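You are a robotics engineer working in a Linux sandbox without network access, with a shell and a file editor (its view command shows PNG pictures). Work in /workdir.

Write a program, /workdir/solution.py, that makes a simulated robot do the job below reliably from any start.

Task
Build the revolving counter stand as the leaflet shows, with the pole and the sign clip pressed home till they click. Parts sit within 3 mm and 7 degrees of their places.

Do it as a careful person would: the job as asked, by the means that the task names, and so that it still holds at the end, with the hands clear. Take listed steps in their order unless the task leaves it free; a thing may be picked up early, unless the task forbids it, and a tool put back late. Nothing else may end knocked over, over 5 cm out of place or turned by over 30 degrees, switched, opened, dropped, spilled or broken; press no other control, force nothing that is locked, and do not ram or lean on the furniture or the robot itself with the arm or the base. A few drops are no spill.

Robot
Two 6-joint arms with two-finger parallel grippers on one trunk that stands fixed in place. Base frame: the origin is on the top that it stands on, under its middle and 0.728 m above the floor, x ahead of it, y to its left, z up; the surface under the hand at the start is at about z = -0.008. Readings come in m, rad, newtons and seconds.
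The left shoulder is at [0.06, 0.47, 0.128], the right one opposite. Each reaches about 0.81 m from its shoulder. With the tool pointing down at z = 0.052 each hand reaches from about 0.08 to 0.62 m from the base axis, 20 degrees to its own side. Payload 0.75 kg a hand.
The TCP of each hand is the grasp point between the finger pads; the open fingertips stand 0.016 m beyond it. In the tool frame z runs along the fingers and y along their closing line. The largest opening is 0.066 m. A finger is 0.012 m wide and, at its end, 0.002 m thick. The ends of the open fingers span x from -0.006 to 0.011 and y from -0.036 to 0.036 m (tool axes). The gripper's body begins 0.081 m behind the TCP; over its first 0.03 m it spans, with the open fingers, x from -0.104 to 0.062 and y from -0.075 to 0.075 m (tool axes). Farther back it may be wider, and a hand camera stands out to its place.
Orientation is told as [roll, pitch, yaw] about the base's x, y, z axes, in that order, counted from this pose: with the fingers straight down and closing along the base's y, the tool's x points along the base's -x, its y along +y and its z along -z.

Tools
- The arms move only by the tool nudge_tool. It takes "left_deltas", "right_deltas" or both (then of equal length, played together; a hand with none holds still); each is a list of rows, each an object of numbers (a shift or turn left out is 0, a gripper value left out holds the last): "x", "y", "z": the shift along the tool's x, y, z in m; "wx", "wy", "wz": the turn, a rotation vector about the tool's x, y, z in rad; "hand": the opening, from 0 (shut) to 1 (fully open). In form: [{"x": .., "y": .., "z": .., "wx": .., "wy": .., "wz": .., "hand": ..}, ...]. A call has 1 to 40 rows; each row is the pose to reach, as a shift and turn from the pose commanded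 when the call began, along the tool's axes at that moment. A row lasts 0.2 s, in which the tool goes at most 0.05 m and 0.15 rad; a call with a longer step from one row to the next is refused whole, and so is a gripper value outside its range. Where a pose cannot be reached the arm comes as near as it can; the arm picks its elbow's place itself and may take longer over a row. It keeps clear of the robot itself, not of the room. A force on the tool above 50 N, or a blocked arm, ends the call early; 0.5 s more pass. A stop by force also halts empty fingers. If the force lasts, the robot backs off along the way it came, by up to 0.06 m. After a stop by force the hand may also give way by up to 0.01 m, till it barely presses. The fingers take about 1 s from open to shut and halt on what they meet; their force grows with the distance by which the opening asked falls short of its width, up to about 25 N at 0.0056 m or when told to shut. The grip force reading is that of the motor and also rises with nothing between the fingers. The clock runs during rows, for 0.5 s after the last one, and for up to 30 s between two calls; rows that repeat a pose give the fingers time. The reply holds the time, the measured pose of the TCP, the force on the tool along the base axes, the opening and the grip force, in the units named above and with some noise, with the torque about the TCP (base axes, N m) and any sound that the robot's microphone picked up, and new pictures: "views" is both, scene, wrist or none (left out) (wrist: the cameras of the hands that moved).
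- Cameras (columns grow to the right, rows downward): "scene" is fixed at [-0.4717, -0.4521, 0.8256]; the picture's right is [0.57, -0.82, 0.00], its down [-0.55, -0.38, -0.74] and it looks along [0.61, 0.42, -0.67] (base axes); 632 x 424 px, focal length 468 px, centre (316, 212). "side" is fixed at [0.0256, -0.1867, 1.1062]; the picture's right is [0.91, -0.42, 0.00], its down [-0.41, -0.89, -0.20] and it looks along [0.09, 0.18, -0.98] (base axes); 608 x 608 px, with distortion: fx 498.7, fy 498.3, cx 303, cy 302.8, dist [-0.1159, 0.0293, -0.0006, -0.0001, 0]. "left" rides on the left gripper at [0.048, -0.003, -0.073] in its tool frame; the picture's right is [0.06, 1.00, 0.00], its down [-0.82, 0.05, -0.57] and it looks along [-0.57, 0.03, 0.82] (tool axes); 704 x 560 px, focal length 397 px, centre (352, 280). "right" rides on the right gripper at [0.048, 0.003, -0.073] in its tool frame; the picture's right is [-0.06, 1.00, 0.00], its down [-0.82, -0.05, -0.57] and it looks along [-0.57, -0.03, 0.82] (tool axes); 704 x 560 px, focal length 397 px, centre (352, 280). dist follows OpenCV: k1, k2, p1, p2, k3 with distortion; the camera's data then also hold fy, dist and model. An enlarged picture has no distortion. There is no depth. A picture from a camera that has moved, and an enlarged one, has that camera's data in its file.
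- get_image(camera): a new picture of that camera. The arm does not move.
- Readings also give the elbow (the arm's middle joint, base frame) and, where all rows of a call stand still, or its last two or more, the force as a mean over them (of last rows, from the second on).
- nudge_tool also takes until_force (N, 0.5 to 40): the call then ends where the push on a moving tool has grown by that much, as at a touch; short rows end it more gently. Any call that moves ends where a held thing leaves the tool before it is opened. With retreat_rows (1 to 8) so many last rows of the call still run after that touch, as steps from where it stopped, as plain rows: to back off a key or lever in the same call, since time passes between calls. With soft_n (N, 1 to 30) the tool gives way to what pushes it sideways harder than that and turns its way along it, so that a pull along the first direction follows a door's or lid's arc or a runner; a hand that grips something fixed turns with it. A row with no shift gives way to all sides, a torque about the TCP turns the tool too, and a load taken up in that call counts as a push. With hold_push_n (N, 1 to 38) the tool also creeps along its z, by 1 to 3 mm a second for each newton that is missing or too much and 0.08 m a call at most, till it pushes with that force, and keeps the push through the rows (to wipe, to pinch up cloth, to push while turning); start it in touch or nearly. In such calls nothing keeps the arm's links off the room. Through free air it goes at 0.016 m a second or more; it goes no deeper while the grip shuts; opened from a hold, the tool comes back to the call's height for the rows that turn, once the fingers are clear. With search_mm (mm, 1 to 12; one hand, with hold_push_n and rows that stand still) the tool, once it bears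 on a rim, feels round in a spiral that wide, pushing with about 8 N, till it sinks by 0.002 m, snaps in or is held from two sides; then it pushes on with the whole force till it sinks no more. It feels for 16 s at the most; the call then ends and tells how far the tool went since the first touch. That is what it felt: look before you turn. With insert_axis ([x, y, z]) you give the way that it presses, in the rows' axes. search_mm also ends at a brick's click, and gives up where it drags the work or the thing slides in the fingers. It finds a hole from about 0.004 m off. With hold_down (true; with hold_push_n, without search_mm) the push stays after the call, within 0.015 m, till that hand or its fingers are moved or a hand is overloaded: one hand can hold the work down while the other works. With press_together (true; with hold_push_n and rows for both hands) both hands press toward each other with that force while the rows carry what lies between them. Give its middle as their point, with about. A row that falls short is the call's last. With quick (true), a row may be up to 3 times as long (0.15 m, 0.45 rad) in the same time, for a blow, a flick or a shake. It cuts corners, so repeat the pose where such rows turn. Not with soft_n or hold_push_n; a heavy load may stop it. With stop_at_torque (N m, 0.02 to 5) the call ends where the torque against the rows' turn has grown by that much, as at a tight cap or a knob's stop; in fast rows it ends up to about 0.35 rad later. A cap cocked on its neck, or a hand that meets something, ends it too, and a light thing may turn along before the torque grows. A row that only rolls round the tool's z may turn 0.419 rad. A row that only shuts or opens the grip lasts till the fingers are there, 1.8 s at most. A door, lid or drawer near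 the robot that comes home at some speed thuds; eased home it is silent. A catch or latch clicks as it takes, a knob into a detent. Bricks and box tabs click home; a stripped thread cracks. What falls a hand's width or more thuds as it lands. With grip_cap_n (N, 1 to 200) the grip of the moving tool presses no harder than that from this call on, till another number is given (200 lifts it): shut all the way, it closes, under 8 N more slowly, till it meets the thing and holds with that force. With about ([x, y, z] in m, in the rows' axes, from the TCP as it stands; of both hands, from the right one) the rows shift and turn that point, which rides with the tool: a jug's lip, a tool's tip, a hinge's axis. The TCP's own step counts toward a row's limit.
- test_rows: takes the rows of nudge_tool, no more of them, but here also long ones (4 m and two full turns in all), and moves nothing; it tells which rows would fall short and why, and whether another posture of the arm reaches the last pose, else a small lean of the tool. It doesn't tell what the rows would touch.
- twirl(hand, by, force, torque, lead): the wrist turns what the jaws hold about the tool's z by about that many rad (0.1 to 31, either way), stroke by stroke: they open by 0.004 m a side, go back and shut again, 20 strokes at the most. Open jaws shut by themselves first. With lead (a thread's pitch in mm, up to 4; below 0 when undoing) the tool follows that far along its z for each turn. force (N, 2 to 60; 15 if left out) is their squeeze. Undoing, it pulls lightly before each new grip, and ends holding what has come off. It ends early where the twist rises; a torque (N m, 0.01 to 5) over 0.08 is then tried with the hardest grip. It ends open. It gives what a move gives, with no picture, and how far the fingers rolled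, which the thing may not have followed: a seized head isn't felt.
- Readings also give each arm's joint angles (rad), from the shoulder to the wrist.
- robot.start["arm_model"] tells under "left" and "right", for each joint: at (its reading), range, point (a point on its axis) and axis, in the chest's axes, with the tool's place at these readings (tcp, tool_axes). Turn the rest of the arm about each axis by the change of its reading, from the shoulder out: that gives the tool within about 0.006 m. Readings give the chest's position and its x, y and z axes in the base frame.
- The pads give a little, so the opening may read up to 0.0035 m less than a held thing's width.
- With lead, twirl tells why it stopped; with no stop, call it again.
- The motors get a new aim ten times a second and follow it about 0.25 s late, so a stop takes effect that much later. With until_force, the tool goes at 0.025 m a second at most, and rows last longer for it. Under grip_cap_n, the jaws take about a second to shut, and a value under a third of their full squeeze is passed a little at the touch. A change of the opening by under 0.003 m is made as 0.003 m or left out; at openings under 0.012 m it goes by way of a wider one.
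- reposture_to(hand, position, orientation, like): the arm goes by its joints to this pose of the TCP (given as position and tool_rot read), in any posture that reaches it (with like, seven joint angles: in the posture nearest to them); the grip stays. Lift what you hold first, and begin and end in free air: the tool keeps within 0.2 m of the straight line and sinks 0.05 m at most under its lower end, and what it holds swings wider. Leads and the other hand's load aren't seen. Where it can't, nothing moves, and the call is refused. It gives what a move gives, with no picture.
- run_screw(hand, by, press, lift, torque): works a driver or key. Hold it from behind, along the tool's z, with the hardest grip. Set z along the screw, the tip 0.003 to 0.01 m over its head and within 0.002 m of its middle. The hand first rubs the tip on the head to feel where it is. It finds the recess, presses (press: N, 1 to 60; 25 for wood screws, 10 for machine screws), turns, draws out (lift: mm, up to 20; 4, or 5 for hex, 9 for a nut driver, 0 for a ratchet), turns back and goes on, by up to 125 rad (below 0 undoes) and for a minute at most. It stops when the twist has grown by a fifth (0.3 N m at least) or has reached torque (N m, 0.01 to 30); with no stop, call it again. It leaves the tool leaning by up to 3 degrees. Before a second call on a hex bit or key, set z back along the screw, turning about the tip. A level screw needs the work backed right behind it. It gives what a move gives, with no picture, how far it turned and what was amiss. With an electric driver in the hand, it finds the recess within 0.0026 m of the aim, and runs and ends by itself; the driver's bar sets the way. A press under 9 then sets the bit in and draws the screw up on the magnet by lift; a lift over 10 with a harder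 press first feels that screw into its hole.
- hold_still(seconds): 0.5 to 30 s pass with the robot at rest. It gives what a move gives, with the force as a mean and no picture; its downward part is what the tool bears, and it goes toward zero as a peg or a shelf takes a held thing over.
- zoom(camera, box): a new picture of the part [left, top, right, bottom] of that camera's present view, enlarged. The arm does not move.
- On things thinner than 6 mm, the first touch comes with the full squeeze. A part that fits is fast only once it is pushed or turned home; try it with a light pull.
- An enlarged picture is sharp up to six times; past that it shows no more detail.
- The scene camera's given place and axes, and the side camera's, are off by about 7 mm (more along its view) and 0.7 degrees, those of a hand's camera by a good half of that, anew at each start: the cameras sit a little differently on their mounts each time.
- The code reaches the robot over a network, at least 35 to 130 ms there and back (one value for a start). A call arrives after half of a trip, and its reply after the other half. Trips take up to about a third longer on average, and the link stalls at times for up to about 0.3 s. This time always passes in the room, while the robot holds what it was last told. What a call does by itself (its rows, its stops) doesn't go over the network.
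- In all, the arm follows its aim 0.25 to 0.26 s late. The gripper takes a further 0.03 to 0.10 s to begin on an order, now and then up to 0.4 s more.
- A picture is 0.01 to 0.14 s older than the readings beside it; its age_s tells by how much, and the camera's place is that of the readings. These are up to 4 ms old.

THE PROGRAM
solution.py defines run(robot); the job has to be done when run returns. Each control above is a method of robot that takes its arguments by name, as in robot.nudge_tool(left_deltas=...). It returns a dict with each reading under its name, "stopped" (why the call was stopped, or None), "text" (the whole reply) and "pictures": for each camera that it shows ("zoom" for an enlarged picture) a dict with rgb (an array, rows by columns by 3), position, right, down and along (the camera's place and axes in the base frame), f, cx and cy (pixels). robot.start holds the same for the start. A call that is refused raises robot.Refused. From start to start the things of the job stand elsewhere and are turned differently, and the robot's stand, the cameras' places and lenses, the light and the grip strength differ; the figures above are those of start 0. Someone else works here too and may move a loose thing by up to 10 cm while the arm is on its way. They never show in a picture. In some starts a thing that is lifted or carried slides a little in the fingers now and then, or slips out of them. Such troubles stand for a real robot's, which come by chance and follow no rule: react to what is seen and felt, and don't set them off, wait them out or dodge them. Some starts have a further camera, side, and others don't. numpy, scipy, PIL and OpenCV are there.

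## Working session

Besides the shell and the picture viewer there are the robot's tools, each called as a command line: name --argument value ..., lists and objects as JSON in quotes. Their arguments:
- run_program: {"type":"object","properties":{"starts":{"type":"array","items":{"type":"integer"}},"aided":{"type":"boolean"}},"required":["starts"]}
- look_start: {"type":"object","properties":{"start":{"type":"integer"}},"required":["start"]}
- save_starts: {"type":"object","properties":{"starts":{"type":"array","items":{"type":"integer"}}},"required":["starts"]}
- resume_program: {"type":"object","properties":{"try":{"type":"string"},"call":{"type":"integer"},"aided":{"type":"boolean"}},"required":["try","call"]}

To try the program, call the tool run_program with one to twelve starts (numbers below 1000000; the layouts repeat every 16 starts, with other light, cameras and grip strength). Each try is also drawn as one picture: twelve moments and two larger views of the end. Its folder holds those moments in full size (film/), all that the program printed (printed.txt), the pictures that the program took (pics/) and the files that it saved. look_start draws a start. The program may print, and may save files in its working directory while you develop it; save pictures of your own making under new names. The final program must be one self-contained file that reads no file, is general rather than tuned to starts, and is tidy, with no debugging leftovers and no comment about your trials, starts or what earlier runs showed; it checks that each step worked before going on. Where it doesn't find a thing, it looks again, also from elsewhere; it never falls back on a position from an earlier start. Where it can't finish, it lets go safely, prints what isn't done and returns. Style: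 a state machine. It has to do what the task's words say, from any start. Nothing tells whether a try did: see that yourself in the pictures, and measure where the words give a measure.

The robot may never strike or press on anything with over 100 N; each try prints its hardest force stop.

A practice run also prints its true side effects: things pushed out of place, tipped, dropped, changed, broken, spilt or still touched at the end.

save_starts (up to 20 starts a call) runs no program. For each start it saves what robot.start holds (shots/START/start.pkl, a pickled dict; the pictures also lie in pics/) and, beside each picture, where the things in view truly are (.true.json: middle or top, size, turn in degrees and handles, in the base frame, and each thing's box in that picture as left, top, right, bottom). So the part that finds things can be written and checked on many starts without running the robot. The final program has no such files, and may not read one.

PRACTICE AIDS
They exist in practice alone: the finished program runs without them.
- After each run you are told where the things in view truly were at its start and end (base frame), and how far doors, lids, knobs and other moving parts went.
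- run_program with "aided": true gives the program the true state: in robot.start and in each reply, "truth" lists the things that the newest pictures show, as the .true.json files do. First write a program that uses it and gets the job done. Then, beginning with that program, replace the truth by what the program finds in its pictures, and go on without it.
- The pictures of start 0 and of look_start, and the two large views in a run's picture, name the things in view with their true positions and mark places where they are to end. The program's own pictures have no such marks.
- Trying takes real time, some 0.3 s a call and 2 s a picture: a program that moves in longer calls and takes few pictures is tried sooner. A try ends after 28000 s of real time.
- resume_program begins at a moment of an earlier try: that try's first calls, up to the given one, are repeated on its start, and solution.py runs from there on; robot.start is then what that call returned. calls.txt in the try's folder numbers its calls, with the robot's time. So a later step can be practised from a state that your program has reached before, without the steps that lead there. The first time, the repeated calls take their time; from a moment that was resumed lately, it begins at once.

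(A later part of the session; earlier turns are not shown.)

```bash
cd /workdir; cat dev/dims.py; echo ------; cat dev/a4.py; echo -----; cat dev/a5.py; echo -----; cat dev/a6.py
```

```text
import sys,glob,pickle,json
src=''.join(open(f).read() for f in ['src/s00_head.py','src/s10_shape.py','src/s30_vision.py']); exec(src)
np.set_printoptions(precision=4, suppress=True, linewidth=200)
UP,DOWN,OUT,IN=(0,1),(0,-1),(1,0),(-1,0)
def ring(d):
    s=Shape()
    s.circle(d['R'],d['h'],UP,OUT,0,WHITE); s.circle(d['R'],0,DOWN,OUT,0,WHITE); s.circle(d['r'],d['h'],UP,IN,0,WHITE,24)
    s.rod((0,0,0),(0,0,d['h']),d['R'],WHITE); return s
def hub(d):
    s=Shape(); h=d['h']
    s.circle(d['R'],h,UP,OUT,0,RED,24); s.circle(d['R'],0,DOWN,OUT,0,RED,24); s.circle(d['r'],h,UP,IN,0,RED,24); s.prism((0,0,0),(0,0,h),d['R'])
    p=Shape(); p.box((d['x0'],-d['w'],0),(d['x1'],d['w'],d['hp']),d['f'],RED,skip=[(0,-1)]); p.mouth((d['i0'],-d['iw']),(d['i1'],d['iw']),d['hp'],d['f'],RED)
    for k in range(4): s.join(p,upright((0,0,0),k*np.pi/2))
    return s
def clip(d):
    s=Shape()
    s.circle(d['R'],d['hc'],UP,OUT,d['fc'],RED); s.circle(d['R'],0,DOWN,OUT,d['fc'],RED); s.rod((0,0,0),(0,0,d['hc']),d['R'],RED)
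    s.box((-d['l'],d['g'],d['z0']),(d['l'],d['w'],d['h']),d['f'],RED); s.box((-d['l'],-d['w'],d['z0']),(d['l'],-d['g'],d['h']),d['f'],RED)
    return s
def hook(d):
    s=Shape()
    s.box((-d['a'],-d['w'],0),(d['a'],d['w'],d['h']),d['f'],DARK)
    s.rod((d['a']+1,0,d['z0']),(d['x1'],0,d['z1']),d['r'],WHITE,3); s.rod((d['x1'],0,d['z1']),(d['x2'],0,d['z2']),d['r'],WHITE)
    t=unit(np.array([d['x2']-d['x1'],0,d['z2']-d['z1']])); c=Shape(); c.circle(d['r'],0,UP,OUT,0,WHITE,12); s.join(c,frame(turn_onto(EZ,t),np.array([d['x2'],0,d['z2']])*MM))
    return s
def foot(d):
    s=Shape()
    s.circle(d['R'],d['h0'],(0.2,1),OUT,d['f'],DARK,72); s.circle(d['R'],0,DOWN,OUT,0,DARK,72); s.prism((0,0,0),(0,0,d['h0']),d['R'])
    s.circle(d['r'],d['h'],UP,IN,0.3,DARK,36); s.circle(d['B'],d['h'],UP,OUT,1.2,DARK,36); s.rod((0,0,26),(0,0,d['h']),d['B'],DARK)
    return s
def card(d):
    s=Shape(); s.box((-d['l'],-d['t'],0),(d['l'],d['t'],d['h']),0.2,YELLOW,3,skip=[(2,-1)])
    for y in(-1,1): s.edge((-d['l']+2,y*d['t'],d['s']),(d['l']-2,y*d['t'],d['s']),EY*y,EY*y,0,YELLOW,3)
    s.block((-70,-10,-5),(70,10,13))
    return s
def draw(view,shape,pose,scale,im=None,blockers=(),col=(0,255,255)):
    im=view.rgb[...,::-1].copy() if im is None else im
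    t=Trace(view,shape,pose,scale,blockers)
    for u,r in zip(t.pixels,t.rim): cv2.circle(im,(int(u[0]*16),int(u[1]*16)),22,col if r else (255,255,0),-1,cv2.LINE_AA,4)
    return im
def tile(ims,cols,sc=1):
    ims=[cv2.resize(i,None,fx=sc,fy=sc,interpolation=cv2.INTER_AREA) for i in ims]
    H=max(i.shape[0] for i in ims);W=max(i.shape[1] for i in ims); S=np.zeros(((len(ims)+cols-1)//cols*H,cols*W,3),np.uint8)
    for k,i in enumerate(ims): S[k//cols*H:k//cols*H+i.shape[0],k%cols*W:k%cols*W+i.shape[1]]=i
    return S
def fitdims(fn,d,free,views,poses,scale,iters=8,windows=(8,6,4,3,2.5,2,1.5,1.5),blockers=None):
    d=dict(d); poses=list(poses); scales=scale if isinstance(scale,list) else [scale]*len(views)
    for it in range(iters):
        sh=fn(d); n=len(free); H=np.zeros((n+6*len(views),)*2); g=np.zeros(len(H)); shares=[]
        alts=[]
        for k in free:
            for eps in (0.003,-0.003):
                a=fn({**d,k:d[k]+eps})
                if len(a.samples)==len(sh.samples): break
            alts.append((a,eps))
        for vi,v in enumerate(views):
            scale=scales[vi]; bl=blockers[vi] if blockers else ()
            f=refine([v],sh,poses[vi],scale,poses[vi],spread(0.01,0.1),bl,windows=(windows[it],)); poses[vi]=f.pose; shares.append(f.share)
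            t=Trace(v,sh,poses[vi],scale,bl); w=np.maximum(windows[it],2.2*t.blur); off,val=t.edges(v,int(2.5*w.max())+1)
            near=np.exp(-0.5*(off/w[:,None])**2); pk=np.argmax(np.sqrt(val)*near,1); r=np.arange(len(pk)); off,val,near=off[r,pk],val[r,pk],near[r,pk]
            tr=ramp(val,0.02,0.09)*near**2/t.blur**2*np.where(t.rim,1,0.15)
            J=np.zeros((len(pk),len(H))); J[:,n+6*vi:n+6*vi+6]=t.slope; eye=inv(poses[vi])[:3,3]/scale
            for k,(a,eps) in enumerate(alts):
                J[:,k]=np.clip(np.sum((v.project(apply(poses[vi],a.outline(eye)[0][t.index]*scale))-t.pixels)*t.across,1)/eps,-60,60)
            H+=J.T@(J*tr[:,None]); g+=J.T@(tr*off)
        H+=np.diag(np.r_[np.ones(n)*1,np.tile([1e4]*3+[100]*3,len(views))]); x=np.linalg.solve(H,g)
        for k,name in enumerate(free): d[name]+=x[k]
        for vi in range(len(views)): poses[vi]=stepped(poses[vi],x[n+6*vi:n+6*vi+6])
    sd=np.sqrt(np.diag(np.linalg.inv(H)))
    print(fn.__name__,{k:(round(float(d[k]),2),round(float(sd[i]),2)) for i,k in enumerate(free)},np.round(shares,2))
    return d,poses
if __name__=='__main__':
  log,pics,start=pickle.load(open('../runs/006_start0/data.pkl','rb')); P={p['name']:p for p in pics}
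  S=0.9405; z0=-0.0078; tr={t['name']:t for t in start['truth']}; hk=[t for t in start['truth'] if t['name']=='display hook'][1]
  def at(n): return upright([*tr[n]['centre'][:2],z0],np.radians(tr[n]['yaw']))
  hookpose=upright([hk['centre'][0]-0.0385,hk['centre'][1]+0.0007,0.0155],-0.017)
  jobs={'ring':(ring,dict(R=16,r=7.4,h=12),['r','h'],at('bearing ring'),4),
   'hub':(hub,dict(R=14,r=7.4,h=26,hp=26,x0=14,x1=28.5,w=10,i0=17,i1=25.5,iw=7,f=0.5),['R','r','h','hp','w','i0','i1','iw','f'],at('hook hub'),5),
   'clip':(clip,dict(R=12.5,hc=22,fc=0.8,l=22,g=1.55,w=5.5,z0=20,h=37,f=0.7),['R','hc','fc','h','g','w','z0','f'],at('sign clip'),5),
   'hook':(hook,dict(a=7,w=9,h=16,f=1.2,r=2.2,z0=8,x1=75,z1=10,x2=89,z2=17),['a','w','h','f','r','z0','x1','z1','z2'],hookpose,6),
   'foot':(foot,dict(R=85,h0=10,f=1.5,r=8.4,B=16,h=50),['h0','f','r','B','h'],at('cast stand foot'),3),
   'card':(card,dict(l=55,t=1.2,h=66,s=56),['t','s'],upright([0.244,-0.26,-0.003],np.radians(-91)),3)}
  ims=[]
  for name in sys.argv[1:]:
    fn,d,free,W,n=jobs[name]; views=[];poses=[]
    for i in range(n):
        v,z=View(P[f'{name}{i}']),View(P[f'{name}{i}z']); g=inv(v.pose)@W
        f=locate([v] if name=='foot' else [v,z],fn(d),g,S,spread(0.006,0.04))
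        views.append(v if name=='foot' else z); poses.append(f.pose); print(name,i,round(f.share,2),f.count,end='; ')
    print()
    d,poses=fitdims(fn,d,free,views,poses,S)
    for v,p in zip(views,poses):
        e=gap(W@inv(p),v.pose); print('   cam err mm',(e[:3]*1e3).round(1),'deg',np.degrees(e[3:]).round(1),' seen at',((v.pose@p)[:3,3]*1e3-W[:3,3]*1e3).round(1), 'tilt',np.degrees((v.pose@p)[:2,2]).round(1))
        ims.append(draw(v,fn(d),p,S))
  cv2.imwrite('m.png',tile(ims,4,0.7))
------
from dims import *
from kin import rpy2R
def finger(d,w):
    s=Shape()
    for sg in(-1,1):
        def c(x,y,back): # x: near/far, y: inner/outer
            return np.array([d['xn']+d['cn']*back if x else d['xf']-d['cf']*back, sg*(w/2+d['y0']+(d['t']+d['b']*back if y else d['a']*back)),16-back])
        nin=unit(np.array([0,-sg,-d['a']])); nout=unit(np.array([0,sg,d['b']])); nn=unit(np.array([1,0,d['cn']])); nf=unit(np.array([-1,0,d['cf']]))
        s.edge(c(1,1,0.5),c(1,1,30),nn,nout,0,DARK,1); s.edge(c(0,0,0.5),c(0,0,40),nf,nin,0,DARK,1.5); s.edge(c(0,0,0),c(1,0,0),EZ,nin,0,DARK,0.7); 
    return s
d=dict(xn=9,xf=-2,cn=0.22,cf=0.35,y0=0,t=1.2,a=0.06,b=0.44)
V=[]
for s in range(16):
    st=pickle.load(open(f'../shots/{s}/start.pkl','rb'))
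    for h in('left','right'):
        v=View(st['pictures'][h]); V.append((v,inv(v.pose)@frame(rpy2R(st[h+'_tool_rot']),st[h+'_position']),st[h+'_width']*1e3,(s,h)))
log,pics,start=pickle.load(open('../runs/006_start0/data.pkl','rb'))
for p in pics:
    if p['name'] in('fl0.6','fr0.6','fl0.3','fr0.3'):
        h=p['cam'];st=p['state'];v=View(p);V.append((v,inv(v.pose)@frame(rpy2R(st[h+'_tool_rot']),st[h+'_position']),st[h+'_width']*1e3,(0,h)))
poses={}
for v,g,w,key in V:
    if key in poses: continue
    f=locate([v],finger(d,w),g,1,spread(0.004,0.01)); poses[key]=f.pose; print(round(f.share,2),end=' ')
keys=list(poses); free=list(d); n=len(free); pri={k:g for v,g,w,k in V}
for win in [5,4,3,3,2,2,1.5,1.5,1.5]:
    H=np.zeros((n+6*len(keys),)*2); G=np.zeros(len(H)); sh=[]
    for v,g,w,key in V:
        S=finger(d,w); P=poses[key]; t=Trace(v,S,P,1); off,val=t.edges(v,int(2.5*win)+1); near=np.exp(-0.5*(off/win)**2); pk=np.argmax(np.sqrt(val)*near,1); r=np.arange(len(pk)); off,val,near=off[r,pk],val[r,pk],near[r,pk]
        tr=ramp(val,0.02,0.09)*near**2/0.5**2/5; J=np.zeros((len(pk),len(H))); i=n+6*keys.index(key); J[:,i:i+6]=t.slope
        for k,nm in enumerate(free):
            a=finger({**d,nm:d[nm]+1e-5},w); J[:,k]=np.sum((v.project(apply(P,a.outline(inv(P)[:3,3])[0][t.index]))-t.pixels)*t.across,1)/1e-5
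        H+=J.T@(J*tr[:,None]); G+=J.T@(tr*off); sh.append(np.mean(abs(off)<1))
    for j,key in enumerate(keys):
        i=n+6*j; I=np.linalg.inv(spread(0.003,0.005)); H[i:i+6,i:i+6]+=I; G[i:i+6]-=I@gap(poses[key],pri[key])
    d0=dict(xn=9,xf=-2,cn=0.22,cf=0.35,y0=0,t=1.2,a=0.06,b=0.44); sd=dict(xn=3,xf=3,cn=0.01,cf=0.01,y0=1,t=1,a=0.02,b=0.02)
    for k,nm in enumerate(free): H[k,k]+=1/sd[nm]**2; G[k]-=(d[nm]-d0[nm])/sd[nm]**2
    x=np.linalg.solve(H,G)
    for k,nm in enumerate(free): d[nm]+=x[k]
    for j,key in enumerate(keys): poses[key]=stepped(poses[key],x[n+6*j:n+6*j+6])
print({k:round(float(v),3) for k,v in d.items()},np.sqrt(np.diag(np.linalg.inv(H)))[:n],np.round(sh,2))
E=np.array([gap(pri[k]@inv(poses[k]),np.eye(4)) for k in keys]); E=np.c_[E[:,:3]*1e3,np.degrees(E[:,3:])]
print(E[:4].round(2),'mean',E.mean(0).round(2),'sd',E.std(0).round(2),'max',abs(E).max(0).round(1))
cv2.imwrite('m.png',tile([draw(v,finger(d,w),poses[k],1)[120:420,100:620] for v,g,w,k in [V[0],V[11],V[-1]]],3,1))
-----
from dims import *
from kin import rpy2R
def hook(d):
    s=Shape()
    s.box((-d['a'],-d['w'],0),(d['a'],d['w'],d['h']),d['f'],DARK)
    s.box((d['tx']-d['ta'],-d['tw'],-d['tl']),(d['tx']+d['ta'],d['tw'],0),d['tf'],DARK,skip=[(2,1)])
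    s.rod((d['a']+1,0,d['z0']),(d['x1']-2,0,d['z1']),d['r'],WHITE,3); 
    t=unit(np.array([d['x2']-d['x1'],0,d['z2']-d['z1']])); s.rod(np.array((d['x1'],0,d['z1']))+2*t,(d['x2'],0,d['z2']),d['r'],WHITE,1.5);c=Shape(); c.circle(d['r'],0,UP,OUT,0,WHITE,12); s.join(c,frame(turn_onto(EZ,t),np.array([d['x2'],0,d['z2']])*MM))
    return s
def clip(d):
    s=Shape()
    s.circle(d['R'],d['hc'],UP,OUT,d['fc'],RED); s.circle(d['R'],0,DOWN,OUT,0,RED); s.rod((0,0,0),(0,0,d['hc']),d['R'],RED); s.circle(d['m'],0,DOWN,(-1,-1),0,RED)
    s.box((-d['l'],-d['w'],d['z0']),(d['l'],d['w'],d['h']),d['f'],RED,skip=[(2,1)]); s.solids.pop()
    s.block((-d['l'],-d['w'],d['z0']),(d['l'],d['w'],d['zs']),0.45)
    for y0,y1 in((d['g'],d['w']),(-d['w'],-d['g'])):
        b=Shape(); b.box((-d['l'],y0,d['zs']),(d['l'],y1,d['h']),d['f'],RED,skip=[(2,-1)])
        b.samples=b.samples[(abs(b.samples[:,5])<0.5)|(abs(b.samples[:,1])<0.0035)]; s.join(b)
    for x in(-1,1): s.edge((x*d['l'],-1,d['zs']),(x*d['l'],1,d['zs']),EX*x,EZ,d['f'],RED,0.6)
    return s
def card(d):
    s=Shape(); s.box((-d['l'],-d['t'],0),(d['l'],d['t'],d['h']),0.1,YELLOW,3)
    for y in(-1,1):
        s.edge((-d['l']+2,y*d['t'],d['s']),(d['l']-2,y*d['t'],d['s']),EY*y,EY*y,0,YELLOW,3)
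    return s
log,pics,start=pickle.load(open('../runs/007_start0/data.pkl','rb')); P={p['name']:p for p in pics}
log,pics,start=pickle.load(open('../runs/006_start0/data.pkl','rb')); P0={p['name']:p for p in pics}
S=0.9405; ims=[]
def held(n,off,yaw):
    st=P[n]['state']; return frame(rpy2R(st['right_tool_rot']),st['right_position'])@frame(TOOL_DOWN)@upright(off,yaw)
jobs=[(clip,dict(R=12.5,hc=21,fc=1,l=22,g=1.55,w=5.5,z0=20,h=37.5,f=0.7,m=8.3,zs=23),['R','hc','fc','h','g','w','z0','f','m','zs'],['clip10z','clip100z','clipunderz'],(0,0,-0.034),0,'clip',5,upright([0.164,-0.162,-0.0078],np.radians(-83))),
(hook,dict(a=7,w=9,h=18,f=1.5,r=2.2,z0=9,x1=78,z1=9,x2=89,z2=18.5,tx=0,ta=3.9,tw=7,tl=19.5,tf=0.8),['a','h','f','r','z0','x1','z1','x2','z2','tx','ta','tw','tl','tf'],['hook10z','hook100z','hooksidez'],(0.003,0,-0.015),0,'hook',0,None),
(card,dict(l=55,t=1.25,h=66,s=58),['t','h','s'],['card10z','card100z','card190z'],(0,0,-0.06),0,'card',0,None)]
for fn,d,free,names,off,yaw,nm,n,W in jobs:
    views=[];poses=[]
    for k in names:
        v=View(P[k]); f=locate([v,v],fn(d),inv(v.pose)@held(k,off,yaw),S,spread(0.008,0.04)); views.append(v); poses.append(f.pose); print(k,round(f.share,2),end=' ')
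    for i in range(n):
        v=View(P0[f'{nm}{i}z']); f=locate([v,v],fn(d),inv(v.pose)@W,S,spread(0.006,0.03)); views.append(v); poses.append(f.pose)
    d,poses=fitdims(fn,d,free,views,poses,S,windows=(5,4,3,3,2.5,2,1.5,1.5))
    ims+=[draw(v,fn(d),p,S)[100:500,120:680] for v,p in list(zip(views,poses))[:3]]
cv2.imwrite('m2.png',tile(ims,3,0.9))
-----
exec(open('a5.py').read().split('jobs=')[0])
def pole(d):
    s=Shape(); L=250
    s.rod((0,0,d['c0']),(0,0,d['z1']),d['r0'],PLAIN); s.rod((0,0,d['z1']),(0,0,d['z2']),10,PLAIN,4); s.rod((0,0,d['z2']),(0,0,L-d['c2']),d['r2'],PLAIN,3)
    s.circle(d['e0'],0,DOWN,(1,-0.6),0,PLAIN,24); s.circle(10,d['z1'],DOWN,OUT,0,PLAIN,24); s.circle(10,d['z2'],UP,OUT,0,PLAIN,24); s.circle(d['e2'],L,UP,(1,0.6),0,PLAIN,24)
    for r0,z0,r1,z1 in((d['e0'],0,d['r0'],d['c0']),(d['r2'],L-d['c2'],d['e2'],L)):
        pass
    return s
def fing(pose,w):
    out=[]
    for sg in(-1,1):
        N=np.array([[0,-sg,-0.095],[0,sg,0.425],[1,0,0.205],[-1,0,0.352],[0,0,1]]); pts=np.array([[0,sg*(w/2),16],[0,sg*(w/2+2.5),16],[9.5,0,16],[-2.5,0,16],[0,0,17]])*MM
        out.append((N,np.sum(N*pts,1)))
    return moved_solids(out,pose)
def blk(x0,x1,y0,y1,z0,z1,pose):
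    s=Shape(); s.block((x0,y0,z0),(x1,y1,z1)); return moved_solids(s.solids,pose,S)
H0=dict(a=7,w=9,h=18,f=1.5,r=2.2,z0=9.8,x1=79,z1=9.8,x2=90,z2=19.5,tx=0,ta=4,tw=7,tl=18.5,tf=0.9)
views=[];poses=[];bl=[]
for k in ['hook10z','hook100z','hooksidez']:
    v=View(P[k]); f=locate([v,v],hook(H0),inv(v.pose)@held(k,(0.003,0,-0.015),0),S,spread(0.008,0.04)); views.append(v); poses.append(f.pose); bl.append(blk(-20,3,9.3,15,-1,30,f.pose))
for i in range(6):
    v=View(P0[f'hook{i}z']); g=inv(v.pose)@upright([0.0475,-0.1933,0.0155],-0.017); f=locate([v,v],hook(H0),g,S,spread(0.006,0.03),blk(-30,30,-30,30,-30,-0.3,g)); views.append(v); poses.append(f.pose); bl.append(blk(-30,30,-30,30,-30,-0.3,f.pose))
for it in range(2):
  H0,poses=fitdims(hook,H0,['a','h','r','z0','x1','z1','x2','z2','tx','ta','tw','tl'],views,poses,S,windows=(6,5,4,3,2.5,2,1.5,1.5),blockers=bl)
ims+=[draw(views[i],hook(H0),poses[i],S,blockers=bl[i])[100:500,120:680] for i in(1,2,5)]
C0=dict(R=12.5,hc=22,fc=1.5,l=22,g=1.5,w=5.5,z0=19.5,h=37,f=0.8,m=8.3,zs=22.4); views=[];poses=[]
for k in ['clip10z','clip100z','clipunderz']:
    v=View(P[k]); f=locate([v,v],clip(C0),inv(v.pose)@held(k,(0,0,-0.034),0),S,spread(0.008,0.04)); views.append(v); poses.append(f.pose)
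for i in range(5):
    v=View(P0[f'clip{i}z']); f=locate([v,v],clip(C0),inv(v.pose)@upright([0.164,-0.162,-0.0078],np.radians(-83)),S,spread(0.006,0.03)); views.append(v); poses.append(f.pose)
for it in range(2): C0,poses=fitdims(clip,C0,['R','hc','h','g','w','z0','m','zs'],views,poses,S,windows=(8,6,4,3,2.5,2,1.5,1.5))
ims+=[draw(views[i],clip(C0),poses[i],S)[100:500,120:680] for i in(1,4,5)]
log,pics,start=pickle.load(open('../runs/005_start0/data.pkl','rb')); P5={p['name']:p for p in pics}
D=dict(r0=8,c0=2.5,e0=6.5,z1=32,z2=166,r2=7,c2=2.5,e2=5.5); views=[];poses=[]
for k in ['pole_f','pole_i','pole_j','pole_b','pole_d']:
    v=View(P5[k]); st=P5[k]['state']; g=frame(rpy2R(st['left_tool_rot']),st['left_position'])@frame(TOOL_DOWN)@upright((0,0,-0.205))
    f=locate([v,v],pole(D),inv(v.pose)@g,S,spread(0.008,0.02)); views.append(v); poses.append(f.pose)
D,poses=fitdims(pole,D,['r0','e0','z1','z2','r2','e2'],views,poses,S,windows=(8,6,4,3,2.5,2,1.5,1.5))
ims+=[draw(views[i],pole(D),poses[i],S)[40:440,120:680] for i in(0,2,3)]
cv2.imwrite('m2.png',tile(ims,3,0.9))
```

```bash
cd /workdir; cat dev/base0.py; echo ------; cat dev/kin.py; echo -----; cat dev/a3.py; echo ----; cat dev/mont.py; ls shots/0 shots/0/pics; cat shots/0/pics/*side*.true.json | head -c 5000
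```

```text
import numpy as np, cv2, time, pickle, os, sys
from scipy.spatial.transform import Rotation as Rot
np.set_printoptions(precision=4, suppress=True, linewidth=200)
VERB=0
R0=np.diag([-1.,1,-1])
def rv(v): return Rot.from_rotvec(v).as_matrix()
def lg(R): return Rot.from_matrix(R).as_rotvec()
def T(R,p):
    M=np.eye(4);M[:3,:3]=R;M[:3,3]=p;return M
def rpy2R(a): return Rot.from_euler('xyz',a).as_matrix()@R0
def R2rpy(R): return Rot.from_matrix(R@R0).as_euler('xyz')
def toolR(az,tilt,roll=0):
    return rv([0,0,np.radians(az)])@rv([0,-np.radians(tilt),0])@R0@rv([0,0,np.radians(roll)])
class Dev:
    def __init__(s,robot):
        s.r=robot; s.last=robot.start; s.log=[]; s.pics=[]
        s.cmd={h:s.read(h) for h in('left','right')}
        for h in s.cmd:
            s.cmd[h][2,3]+=0.002
            if np.linalg.norm(s.last[h+'_tool_rot'])<0.05: s.cmd[h][:3,:3]=R0
    def read(s,h): return T(rpy2R(s.last[h+'_tool_rot']),s.last[h+'_position'])
    def note(s,r,tag=''):
        if 'left_position' in r or 'right_position' in r: s.last={**s.last,**r}
        s.log.append((tag,{k:v for k,v in r.items() if k not in('pictures',)},{h:s.cmd[h].copy() for h in s.cmd}))
    def move(s,h,G,hand=None,step=0.025,rest=1,tag='',**kw):
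        C=s.cmd[h]; D=np.linalg.inv(C)@G; w=lg(D[:3,:3]); p=D[:3,3]
        n=max(1,int(np.ceil(max(np.linalg.norm(p)/step,np.linalg.norm(w)/0.12))))
        n=min(n,40-rest)
        rows=[]
        for i in list(range(1,n+1))+[n]*rest:
            a=i/n; row=dict(zip(['x','y','z','wx','wy','wz'],[float(v) for v in np.r_[p*a,w*a]]))
            if hand is not None: row['hand']=hand
            rows.append(row)
        r=s.r.nudge_tool(**{h+'_deltas':rows},**kw); s.cmd[h]=G.copy(); s.note(r,tag)
        M=s.read(h)
        if VERB or r['stopped']: print(h,tag,'goal',G[:3,3],'err mm',((M[:3,3]-G[:3,3])*1e3).round(1),'deg',np.degrees(lg(M[:3,:3]@G[:3,:3].T)).round(2),'F',s.last[h+'_contact_force'],'w',s.last[h+'_width'],'q',s.last[h+'_joint angles'],r['stopped'] or '')
        return r
    def pic(s,cam,name,box=None):
        r=s.r.get_image(camera=cam) if box is None else s.r.zoom(camera=cam,box=[int(b) for b in box])
        p=r['pictures'][cam if box is None else 'zoom']; p=dict(p); p['name']=name; p['cam']=cam
        p['state']={k:v for k,v in s.last.items() if k not in('pictures','text','arm_model')}
        p['truth']=r.get('truth')
        s.pics.append(p); cv2.imwrite(f'p_{name}.png',p['rgb'][...,::-1]); return p
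    def save(s):
        pickle.dump((s.log,s.pics,{k:v for k,v in s.r.start.items() if k!='pictures'}),open('data.pkl','wb'))
def truth(r,name,i=0):
    return [t for t in r['truth'] if t['name']==name][i]
CAM={'left':T(np.array([[0.06,1,0],[-0.82,0.05,-0.57],[-0.57,0.03,0.82]]).T,[0.048,-0.003,-0.073]),'right':T(np.array([[-0.06,1,0],[-0.82,-0.05,-0.57],[-0.57,-0.03,0.82]]).T,[0.048,0.003,-0.073])}
def lookpose(h,X,az,tilt,dist,up=0.25):
    R=toolR(az,tilt); d=CAM[h][:3,:3]@np.array([0,-up,1]); d/=np.linalg.norm(d)
    return T(R,np.array(X)-R@(CAM[h][:3,3]+d*dist))
def proj(p, X):
    d=np.array(X)-p['position']; z=d@p['along']
    return np.array([p['cx']+p['f']*(d@p['right'])/z, p['cy']+p['f']*(d@p['down'])/z])
def goto(d,h,G,hand=None,n=2,tag='',step=0.025):
    d.move(h,G,hand=hand,tag=tag,step=step)
    for i in range(n):
        M=d.read(h); C=d.cmd[h].copy()
        C[:3,3]+=0.8*(G[:3,3]-M[:3,3]); C[:3,:3]=rv(0.8*lg(G[:3,:3]@M[:3,:3].T))@C[:3,:3]
        d.move(h,C,tag=tag+'+')
    pass
def zoomat(d,cam,name,X,rad):
    p=d.r.get_image(camera=cam)['pictures'][cam] if cam in('left','right') else d.r.start['pictures'][cam]
    u=proj(p,X); z=(np.array(X)-p['position'])@p['along']; r=p['f']*rad/z
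    H,W=p['rgb'].shape[:2]
    return d.pic(cam,name,[max(0,u[0]-r),max(0,u[1]-r),min(W,u[0]+r),min(H,u[1]+r)])
def shift(d,h,v,**kw):
    C=d.cmd[h].copy(); C[:3,3]+=v; return d.move(h,C,**kw)
def grip(d,h,v,**kw):
    r=d.r.nudge_tool(**{h+'_deltas':[{'hand':v}]},**kw); d.note(r,'grip'); print('grip',d.last[h+'_width'],d.last[h+'_gripper_force'],r['stopped'],r['time']); return r
def repost(d,h,G,tag='',**kw):
    r=d.r.reposture_to(hand=h,position=[float(v) for v in G[:3,3]],orientation=[float(v) for v in R2rpy(G[:3,:3])],**kw)
    d.cmd[h]=G.copy(); d.note(r,tag); M=d.read(h)
    print(h,'repost',((M[:3,3]-G[:3,3])*1e3).round(1),np.degrees(lg(M[:3,:3]@G[:3,:3].T)).round(2),r['stopped'],r['time'])
    return r
def campose(d,h):
    M=d.read(h)@CAM[h]
    return dict(position=M[:3,3],right=M[:3,0],down=M[:3,1],along=M[:3,2],f=397.1,cx=352,cy=280)
def look2(d,h,name,X,rad,full=True):
    if full: d.pic(h,name)
    p=campose(d,h); u=proj(p,X); r=p['f']*rad/((np.array(X)-p['position'])@p['along'])
    d.pic(h,name+'z',[max(0,u[0]-r),max(0,u[1]-r),min(704,u[0]+r),min(560,u[1]+r)])
------
import numpy as np
from base0 import *
class Kin:
    def __init__(s,start,h):
        m=start['arm_model'][h]; idx=[0,1,3,4,5,6]
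        s.at=np.array(m['at'])[idx]; s.range=np.array(m['range'])[idx]
        o=np.array(start['chest position'])*[0,0,1]
        s.pt=np.array(m['point'])[idx]+o; s.ax=np.array(m['axis'])[idx]; s.ax/=np.linalg.norm(s.ax,axis=1)[:,None]
        U,_,V=np.linalg.svd(np.array(m['tool_axes']).T)
        s.T0=T(U@V,np.array(m['tcp'])+o)
    def fk(s,q,full=False):
        M=np.eye(4); A=[];P=[]
        for a,p,d in zip(s.ax,s.pt,q-s.at):
            A.append(M[:3,:3]@a);P.append(M[:3,:3]@p+M[:3,3])
            R=rv(a*d); M=M@T(R,p-R@p)
        M=M@s.T0
        if not full: return M
        A=np.array(A);P=np.array(P)
        return M,np.vstack([np.cross(A,M[:3,3]-P).T,A.T]),P
    def ik(s,G,q):
        q=np.array(q,float)
        for i in range(30):
            M,J,_=s.fk(q,True); e=np.r_[G[:3,3]-M[:3,3],lg(G[:3,:3]@M[:3,:3].T)]
            if abs(e).max()<1e-7:break
            dq=np.linalg.solve(J.T@J+1e-8*np.eye(6),J.T@e); q+=dq*min(1,0.4/abs(dq).max())
        return q
-----
from dims import *
from kin import Kin
from scipy.optimize import least_squares
log,pics2,start=pickle.load(open('../runs/006_start0/data.pkl','rb')); k=Kin(start,'left')
data=[d for d in pickle.load(open('cal_left.pkl','rb')) if d[4]>0.8]
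W=upright([0.092,0.336,-0.0078],np.radians(-42))
def grav(q):
    M,J,P=k.fk(q,True); A=J[3:].T
    cs=[(P[1]+P[2])/2,(P[2]+P[4])/2,P[4]+0.4*(M[:3,3]-P[4])]; ms=[0.8,0.8,0.9]; first=[1,2,4]
    return np.array([sum(m*np.cross(c-P[j],-9.81*EZ)@A[j] for c,m,f in zip(cs,ms,first) if j<=f) for j in range(6)])
def res(x,use):
    out=[]
    for name,q,C,seen,sh,mount,info in data:
        g=grav(q)
        qq=q+x[:6]+use[0]*x[6:12]*g*0.01
        Ct=k.fk(qq)@mount@stepped(np.eye(4),x[12:18])
        s=seen.copy(); s[:3,3]*=1+x[18]
        e=gap(Ct@s,stepped(W,np.r_[x[19:22],0,0,x[22]]))
        out.append(np.r_[e[:3]*1e3,np.degrees(e[3:])*3])
    return np.r_[np.concatenate(out),x[:6]/0.03,x[6:12]/1,x[12:15]/0.004,x[15:18]/0.007,x[18]/0.003,x[19:22]/0.0005,x[22]/0.005]
for use in [(0,),(1,)]:
    r=least_squares(res,np.zeros(23),args=(use,)); x=r.x
    print('off deg',np.degrees(x[:6]).round(2),'comp',x[6:12].round(2),'mount',(x[12:15]*1e3).round(1),np.degrees(x[15:18]).round(2),x[18:].round(4))
    E=r.fun[:6*len(data)].reshape(-1,6); print('rms',np.sqrt((E**2).mean(0))/[1,1,1,3,3,3])
for d,e in zip(data,E): print(d[0],d[1].round(2),round(d[4],2),e[:3].round(1),(e[3:]/3).round(2))
----
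import sys, cv2, numpy as np
# usage: mont.py out cols scale files...
out,cols,sc=sys.argv[1],int(sys.argv[2]),float(sys.argv[3])
ims=[]
for f in sys.argv[4:]:
    im=cv2.imread(f)
    if im is None: continue
    if sc!=1: im=cv2.resize(im,None,fx=sc,fy=sc,interpolation=cv2.INTER_AREA if sc<1 else cv2.INTER_CUBIC)
    cv2.putText(im,'/'.join(f.split('/')[-3:]).replace('/pics','')[-40:],(3,14),0,0.45,(0,255,255),1)
    ims.append(im)
H=max(i.shape[0] for i in ims);W=max(i.shape[1] for i in ims)
rows=(len(ims)+cols-1)//cols
S=np.zeros((rows*H,cols*W,3),np.uint8)
for k,i in enumerate(ims): S[k//cols*H:k//cols*H+i.shape[0],k%cols*W:k%cols*W+i.shape[1]]=i
cv2.imwrite(out,S)
shots/0:
pics
start.pkl

shots/0/pics:
000_left.json
000_left.png
000_left.true.json
000_right.json
000_right.png
000_right.true.json
000_scene.json
000_scene.png
000_scene.true.json
000_side.json
000_side.png
000_side.true.json
{"time_s": 0.0, "things": [{"name": "cast stand foot", "centre": [0.186, 0.063, 0.016], "size": [0.16, 0.16, 0.047], "yaw": -113.0, "tilt": 0, "foot_top_z": [-0.008, 0.039], "box": [288, 239, 358, 308]}, {"name": "bearing ring", "centre": [0.041, 0.188, -0.002], "size": [0.03, 0.03, 0.011], "yaw": -108.0, "tilt": 0, "foot_top_z": [-0.008, 0.004], "box": [237, 245, 250, 259]}, {"name": "hook hub", "centre": [0.092, 0.336, 0.005], "size": [0.053, 0.053, 0.024], "yaw": -42.0, "tilt": 0, "foot_top_z": [-0.008, 0.017], "box": [226, 176, 250, 202]}, {"name": "display hook", "centre": [0.087, -0.149, 0.016], "size": [0.092, 0.017, 0.036], "yaw": -1.0, "tilt": 3, "foot_top_z": [-0.004, 0.037], "box": [303, 366, 344, 387]}, {"name": "display hook", "centre": [0.086, -0.194, 0.016], "size": [0.092, 0.017, 0.036], "yaw": -1.0, "tilt": 3, "foot_top_z": [-0.004, 0.037], "box": [311, 386, 352, 407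]}, {"name": "display hook", "centre": [0.085, -0.24, 0.016], "size": [0.092, 0.017, 0.036], "yaw": -1.0, "tilt": 3, "foot_top_z": [-0.004, 0.037], "box": [320, 405, 361, 427]}, {"name": "display hook", "centre": [0.084, -0.285, 0.016], "size": [0.092, 0.017, 0.036], "yaw": -1.0, "tilt": 3, "foot_top_z": [-0.004, 0.037], "box": [328, 425, 370, 446]}, {"name": "sign card", "centre": [0.244, -0.26, 0.028], "size": [0.104, 0.002, 0.062], "yaw": -91.0, "tilt": 3, "foot_top_z": [-0.003, 0.059], "box": [399, 368, 425, 413]}, {"name": "stand pole", "centre": [0.266, 0.249, 0.115], "size": [0.019, 0.019, 0.235], "yaw": -91.0, "tilt": 0, "foot_top_z": [-0.003, 0.232], "box": [316, 139, 327, 190]}, {"name": "sign clip", "centre": [0.164, -0.162, 0.01], "size": [0.042, 0.024, 0.035], "yaw": -83.0, "tilt": 0, "foot_top_z": [-0.008, 0.027], "box": [351, 357, 366, 375]}, {"name": "leaflet", "centre": [0.423, -0.351, 0.134], "size": [0.449, 0.206, 0.284], "yaw": -101.0, "tilt": 0, "foot_top_z": [-0.008, 0.276], "box": [423, 257, 623, 518]}, {"name": "carton of carded spares", "centre": [0.552, 0.533, 0.042], "size": [0.213, 0.132, 0.1], "yaw": -95.0, "tilt": 0, "foot_top_z": [-0.008, 0.092], "box": [337, -7, 420, 100]}]}
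```

View /workdir/start0/pics/000_side.png

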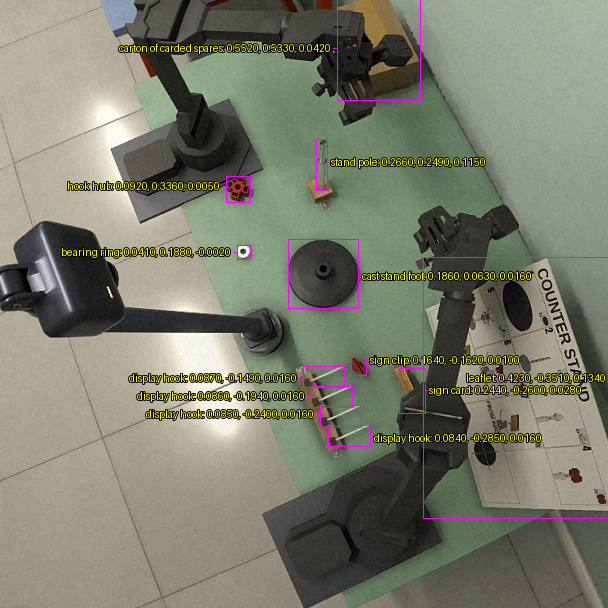

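View /workdir/start0/pics/000_scene.png

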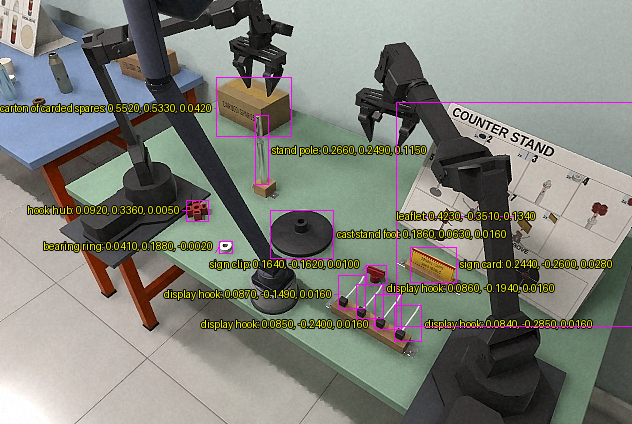

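```bash
cd /workdir; ls runs/*/ | head -150; ls pics
```

```text
runs/002_start1/:
pics

runs/003_start9/:
calls.txt
film
film.png
pics
printed.txt
solution.py
z_clip.png
z_foot.png
z_hooks.png
z_hub.png
z_leaf.png
z_leaf1.png
z_leaf2.png
z_leaf3.png
z_leaf4.png
z_pole.png
z_polebot.png
z_poletop.png
z_ring.png

runs/004_start0/:
calls.txt
data.pkl
film
film.png
p_l0.png
p_l1.png
p_l2.png
p_l3.png
p_l4.png
p_l5.png
p_l6.png
p_l7.png
p_r0.png
p_r1.png
p_r2.png
p_r3.png
p_r4.png
p_r5.png
p_r6.png
p_r7.png
pics
printed.txt
solution.py

runs/005_start0/:
calls.txt
data.pkl
film
film.png
p_hook_a.png
p_hook_b.png
p_hook_c.png
p_hook_d.png
p_hook_e.png
p_hook_f.png
p_hook_g.png
p_pole_a.png
p_pole_b.png
p_pole_c.png
p_pole_d.png
p_pole_e.png
p_pole_f.png
p_pole_g.png
p_pole_h.png
p_pole_i.png
p_pole_j.png
pics
printed.txt
solution.py

runs/006_start0/:
calls.txt
data.pkl
film
film.png
p_card0.png
p_card0z.png
p_card1.png
p_card1z.png
p_card2.png
p_card2z.png
p_clip0.png
p_clip0z.png
p_clip1.png
p_clip1z.png
p_clip2.png
p_clip2z.png
p_clip3.png
p_clip3z.png
p_clip4.png
p_clip4z.png
p_fl0.3.png
p_fl0.6.png
p_fl0.png
p_fl1.png
p_foot0.png
p_foot0z.png
p_foot1.png
p_foot1z.png
p_foot2.png
p_foot2z.png
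p_fr0.3.png
p_fr0.6.png
p_fr0.png
p_fr1.png
p_hook0.png
p_hook0z.png
p_hook1.png
p_hook1z.png
p_hook2.png
p_hook2z.png
p_hook3.png
p_hook3z.png
p_hook4.png
p_hook4z.png
p_hook5.png
p_hook5z.png
p_hub0.png
p_hub0z.png
p_hub1.png
p_hub1z.png
p_hub2.png
p_hub2z.png
p_hub3.png
p_hub3z.png
p_hub4.png
p_hub4z.png
p_ring0.png
p_ring0z.png
p_ring1.png
p_ring1z.png
p_ring2.png
p_ring2z.png
p_ring3.png
p_ring3z.png
pics
printed.txt
solution.py

runs/007_start0/:
calls.txt
data.pkl
film
film.png
p_cal0dz.png
```

```bash
cd /workdir; python3 dev/mont.py dev/m.png 2 1 runs/003_start9/z_leaf1.png runs/003_start9/z_leaf2.png runs/003_start9/z_leaf3.png runs/003_start9/z_leaf4.png; python3 dev/mont.py dev/m2.png 4 0.6 runs/005_start0/p_pole_{a,b,c,d,f,i,j}.png runs/003_start9/z_pole.png
```

```text
(no output)
```

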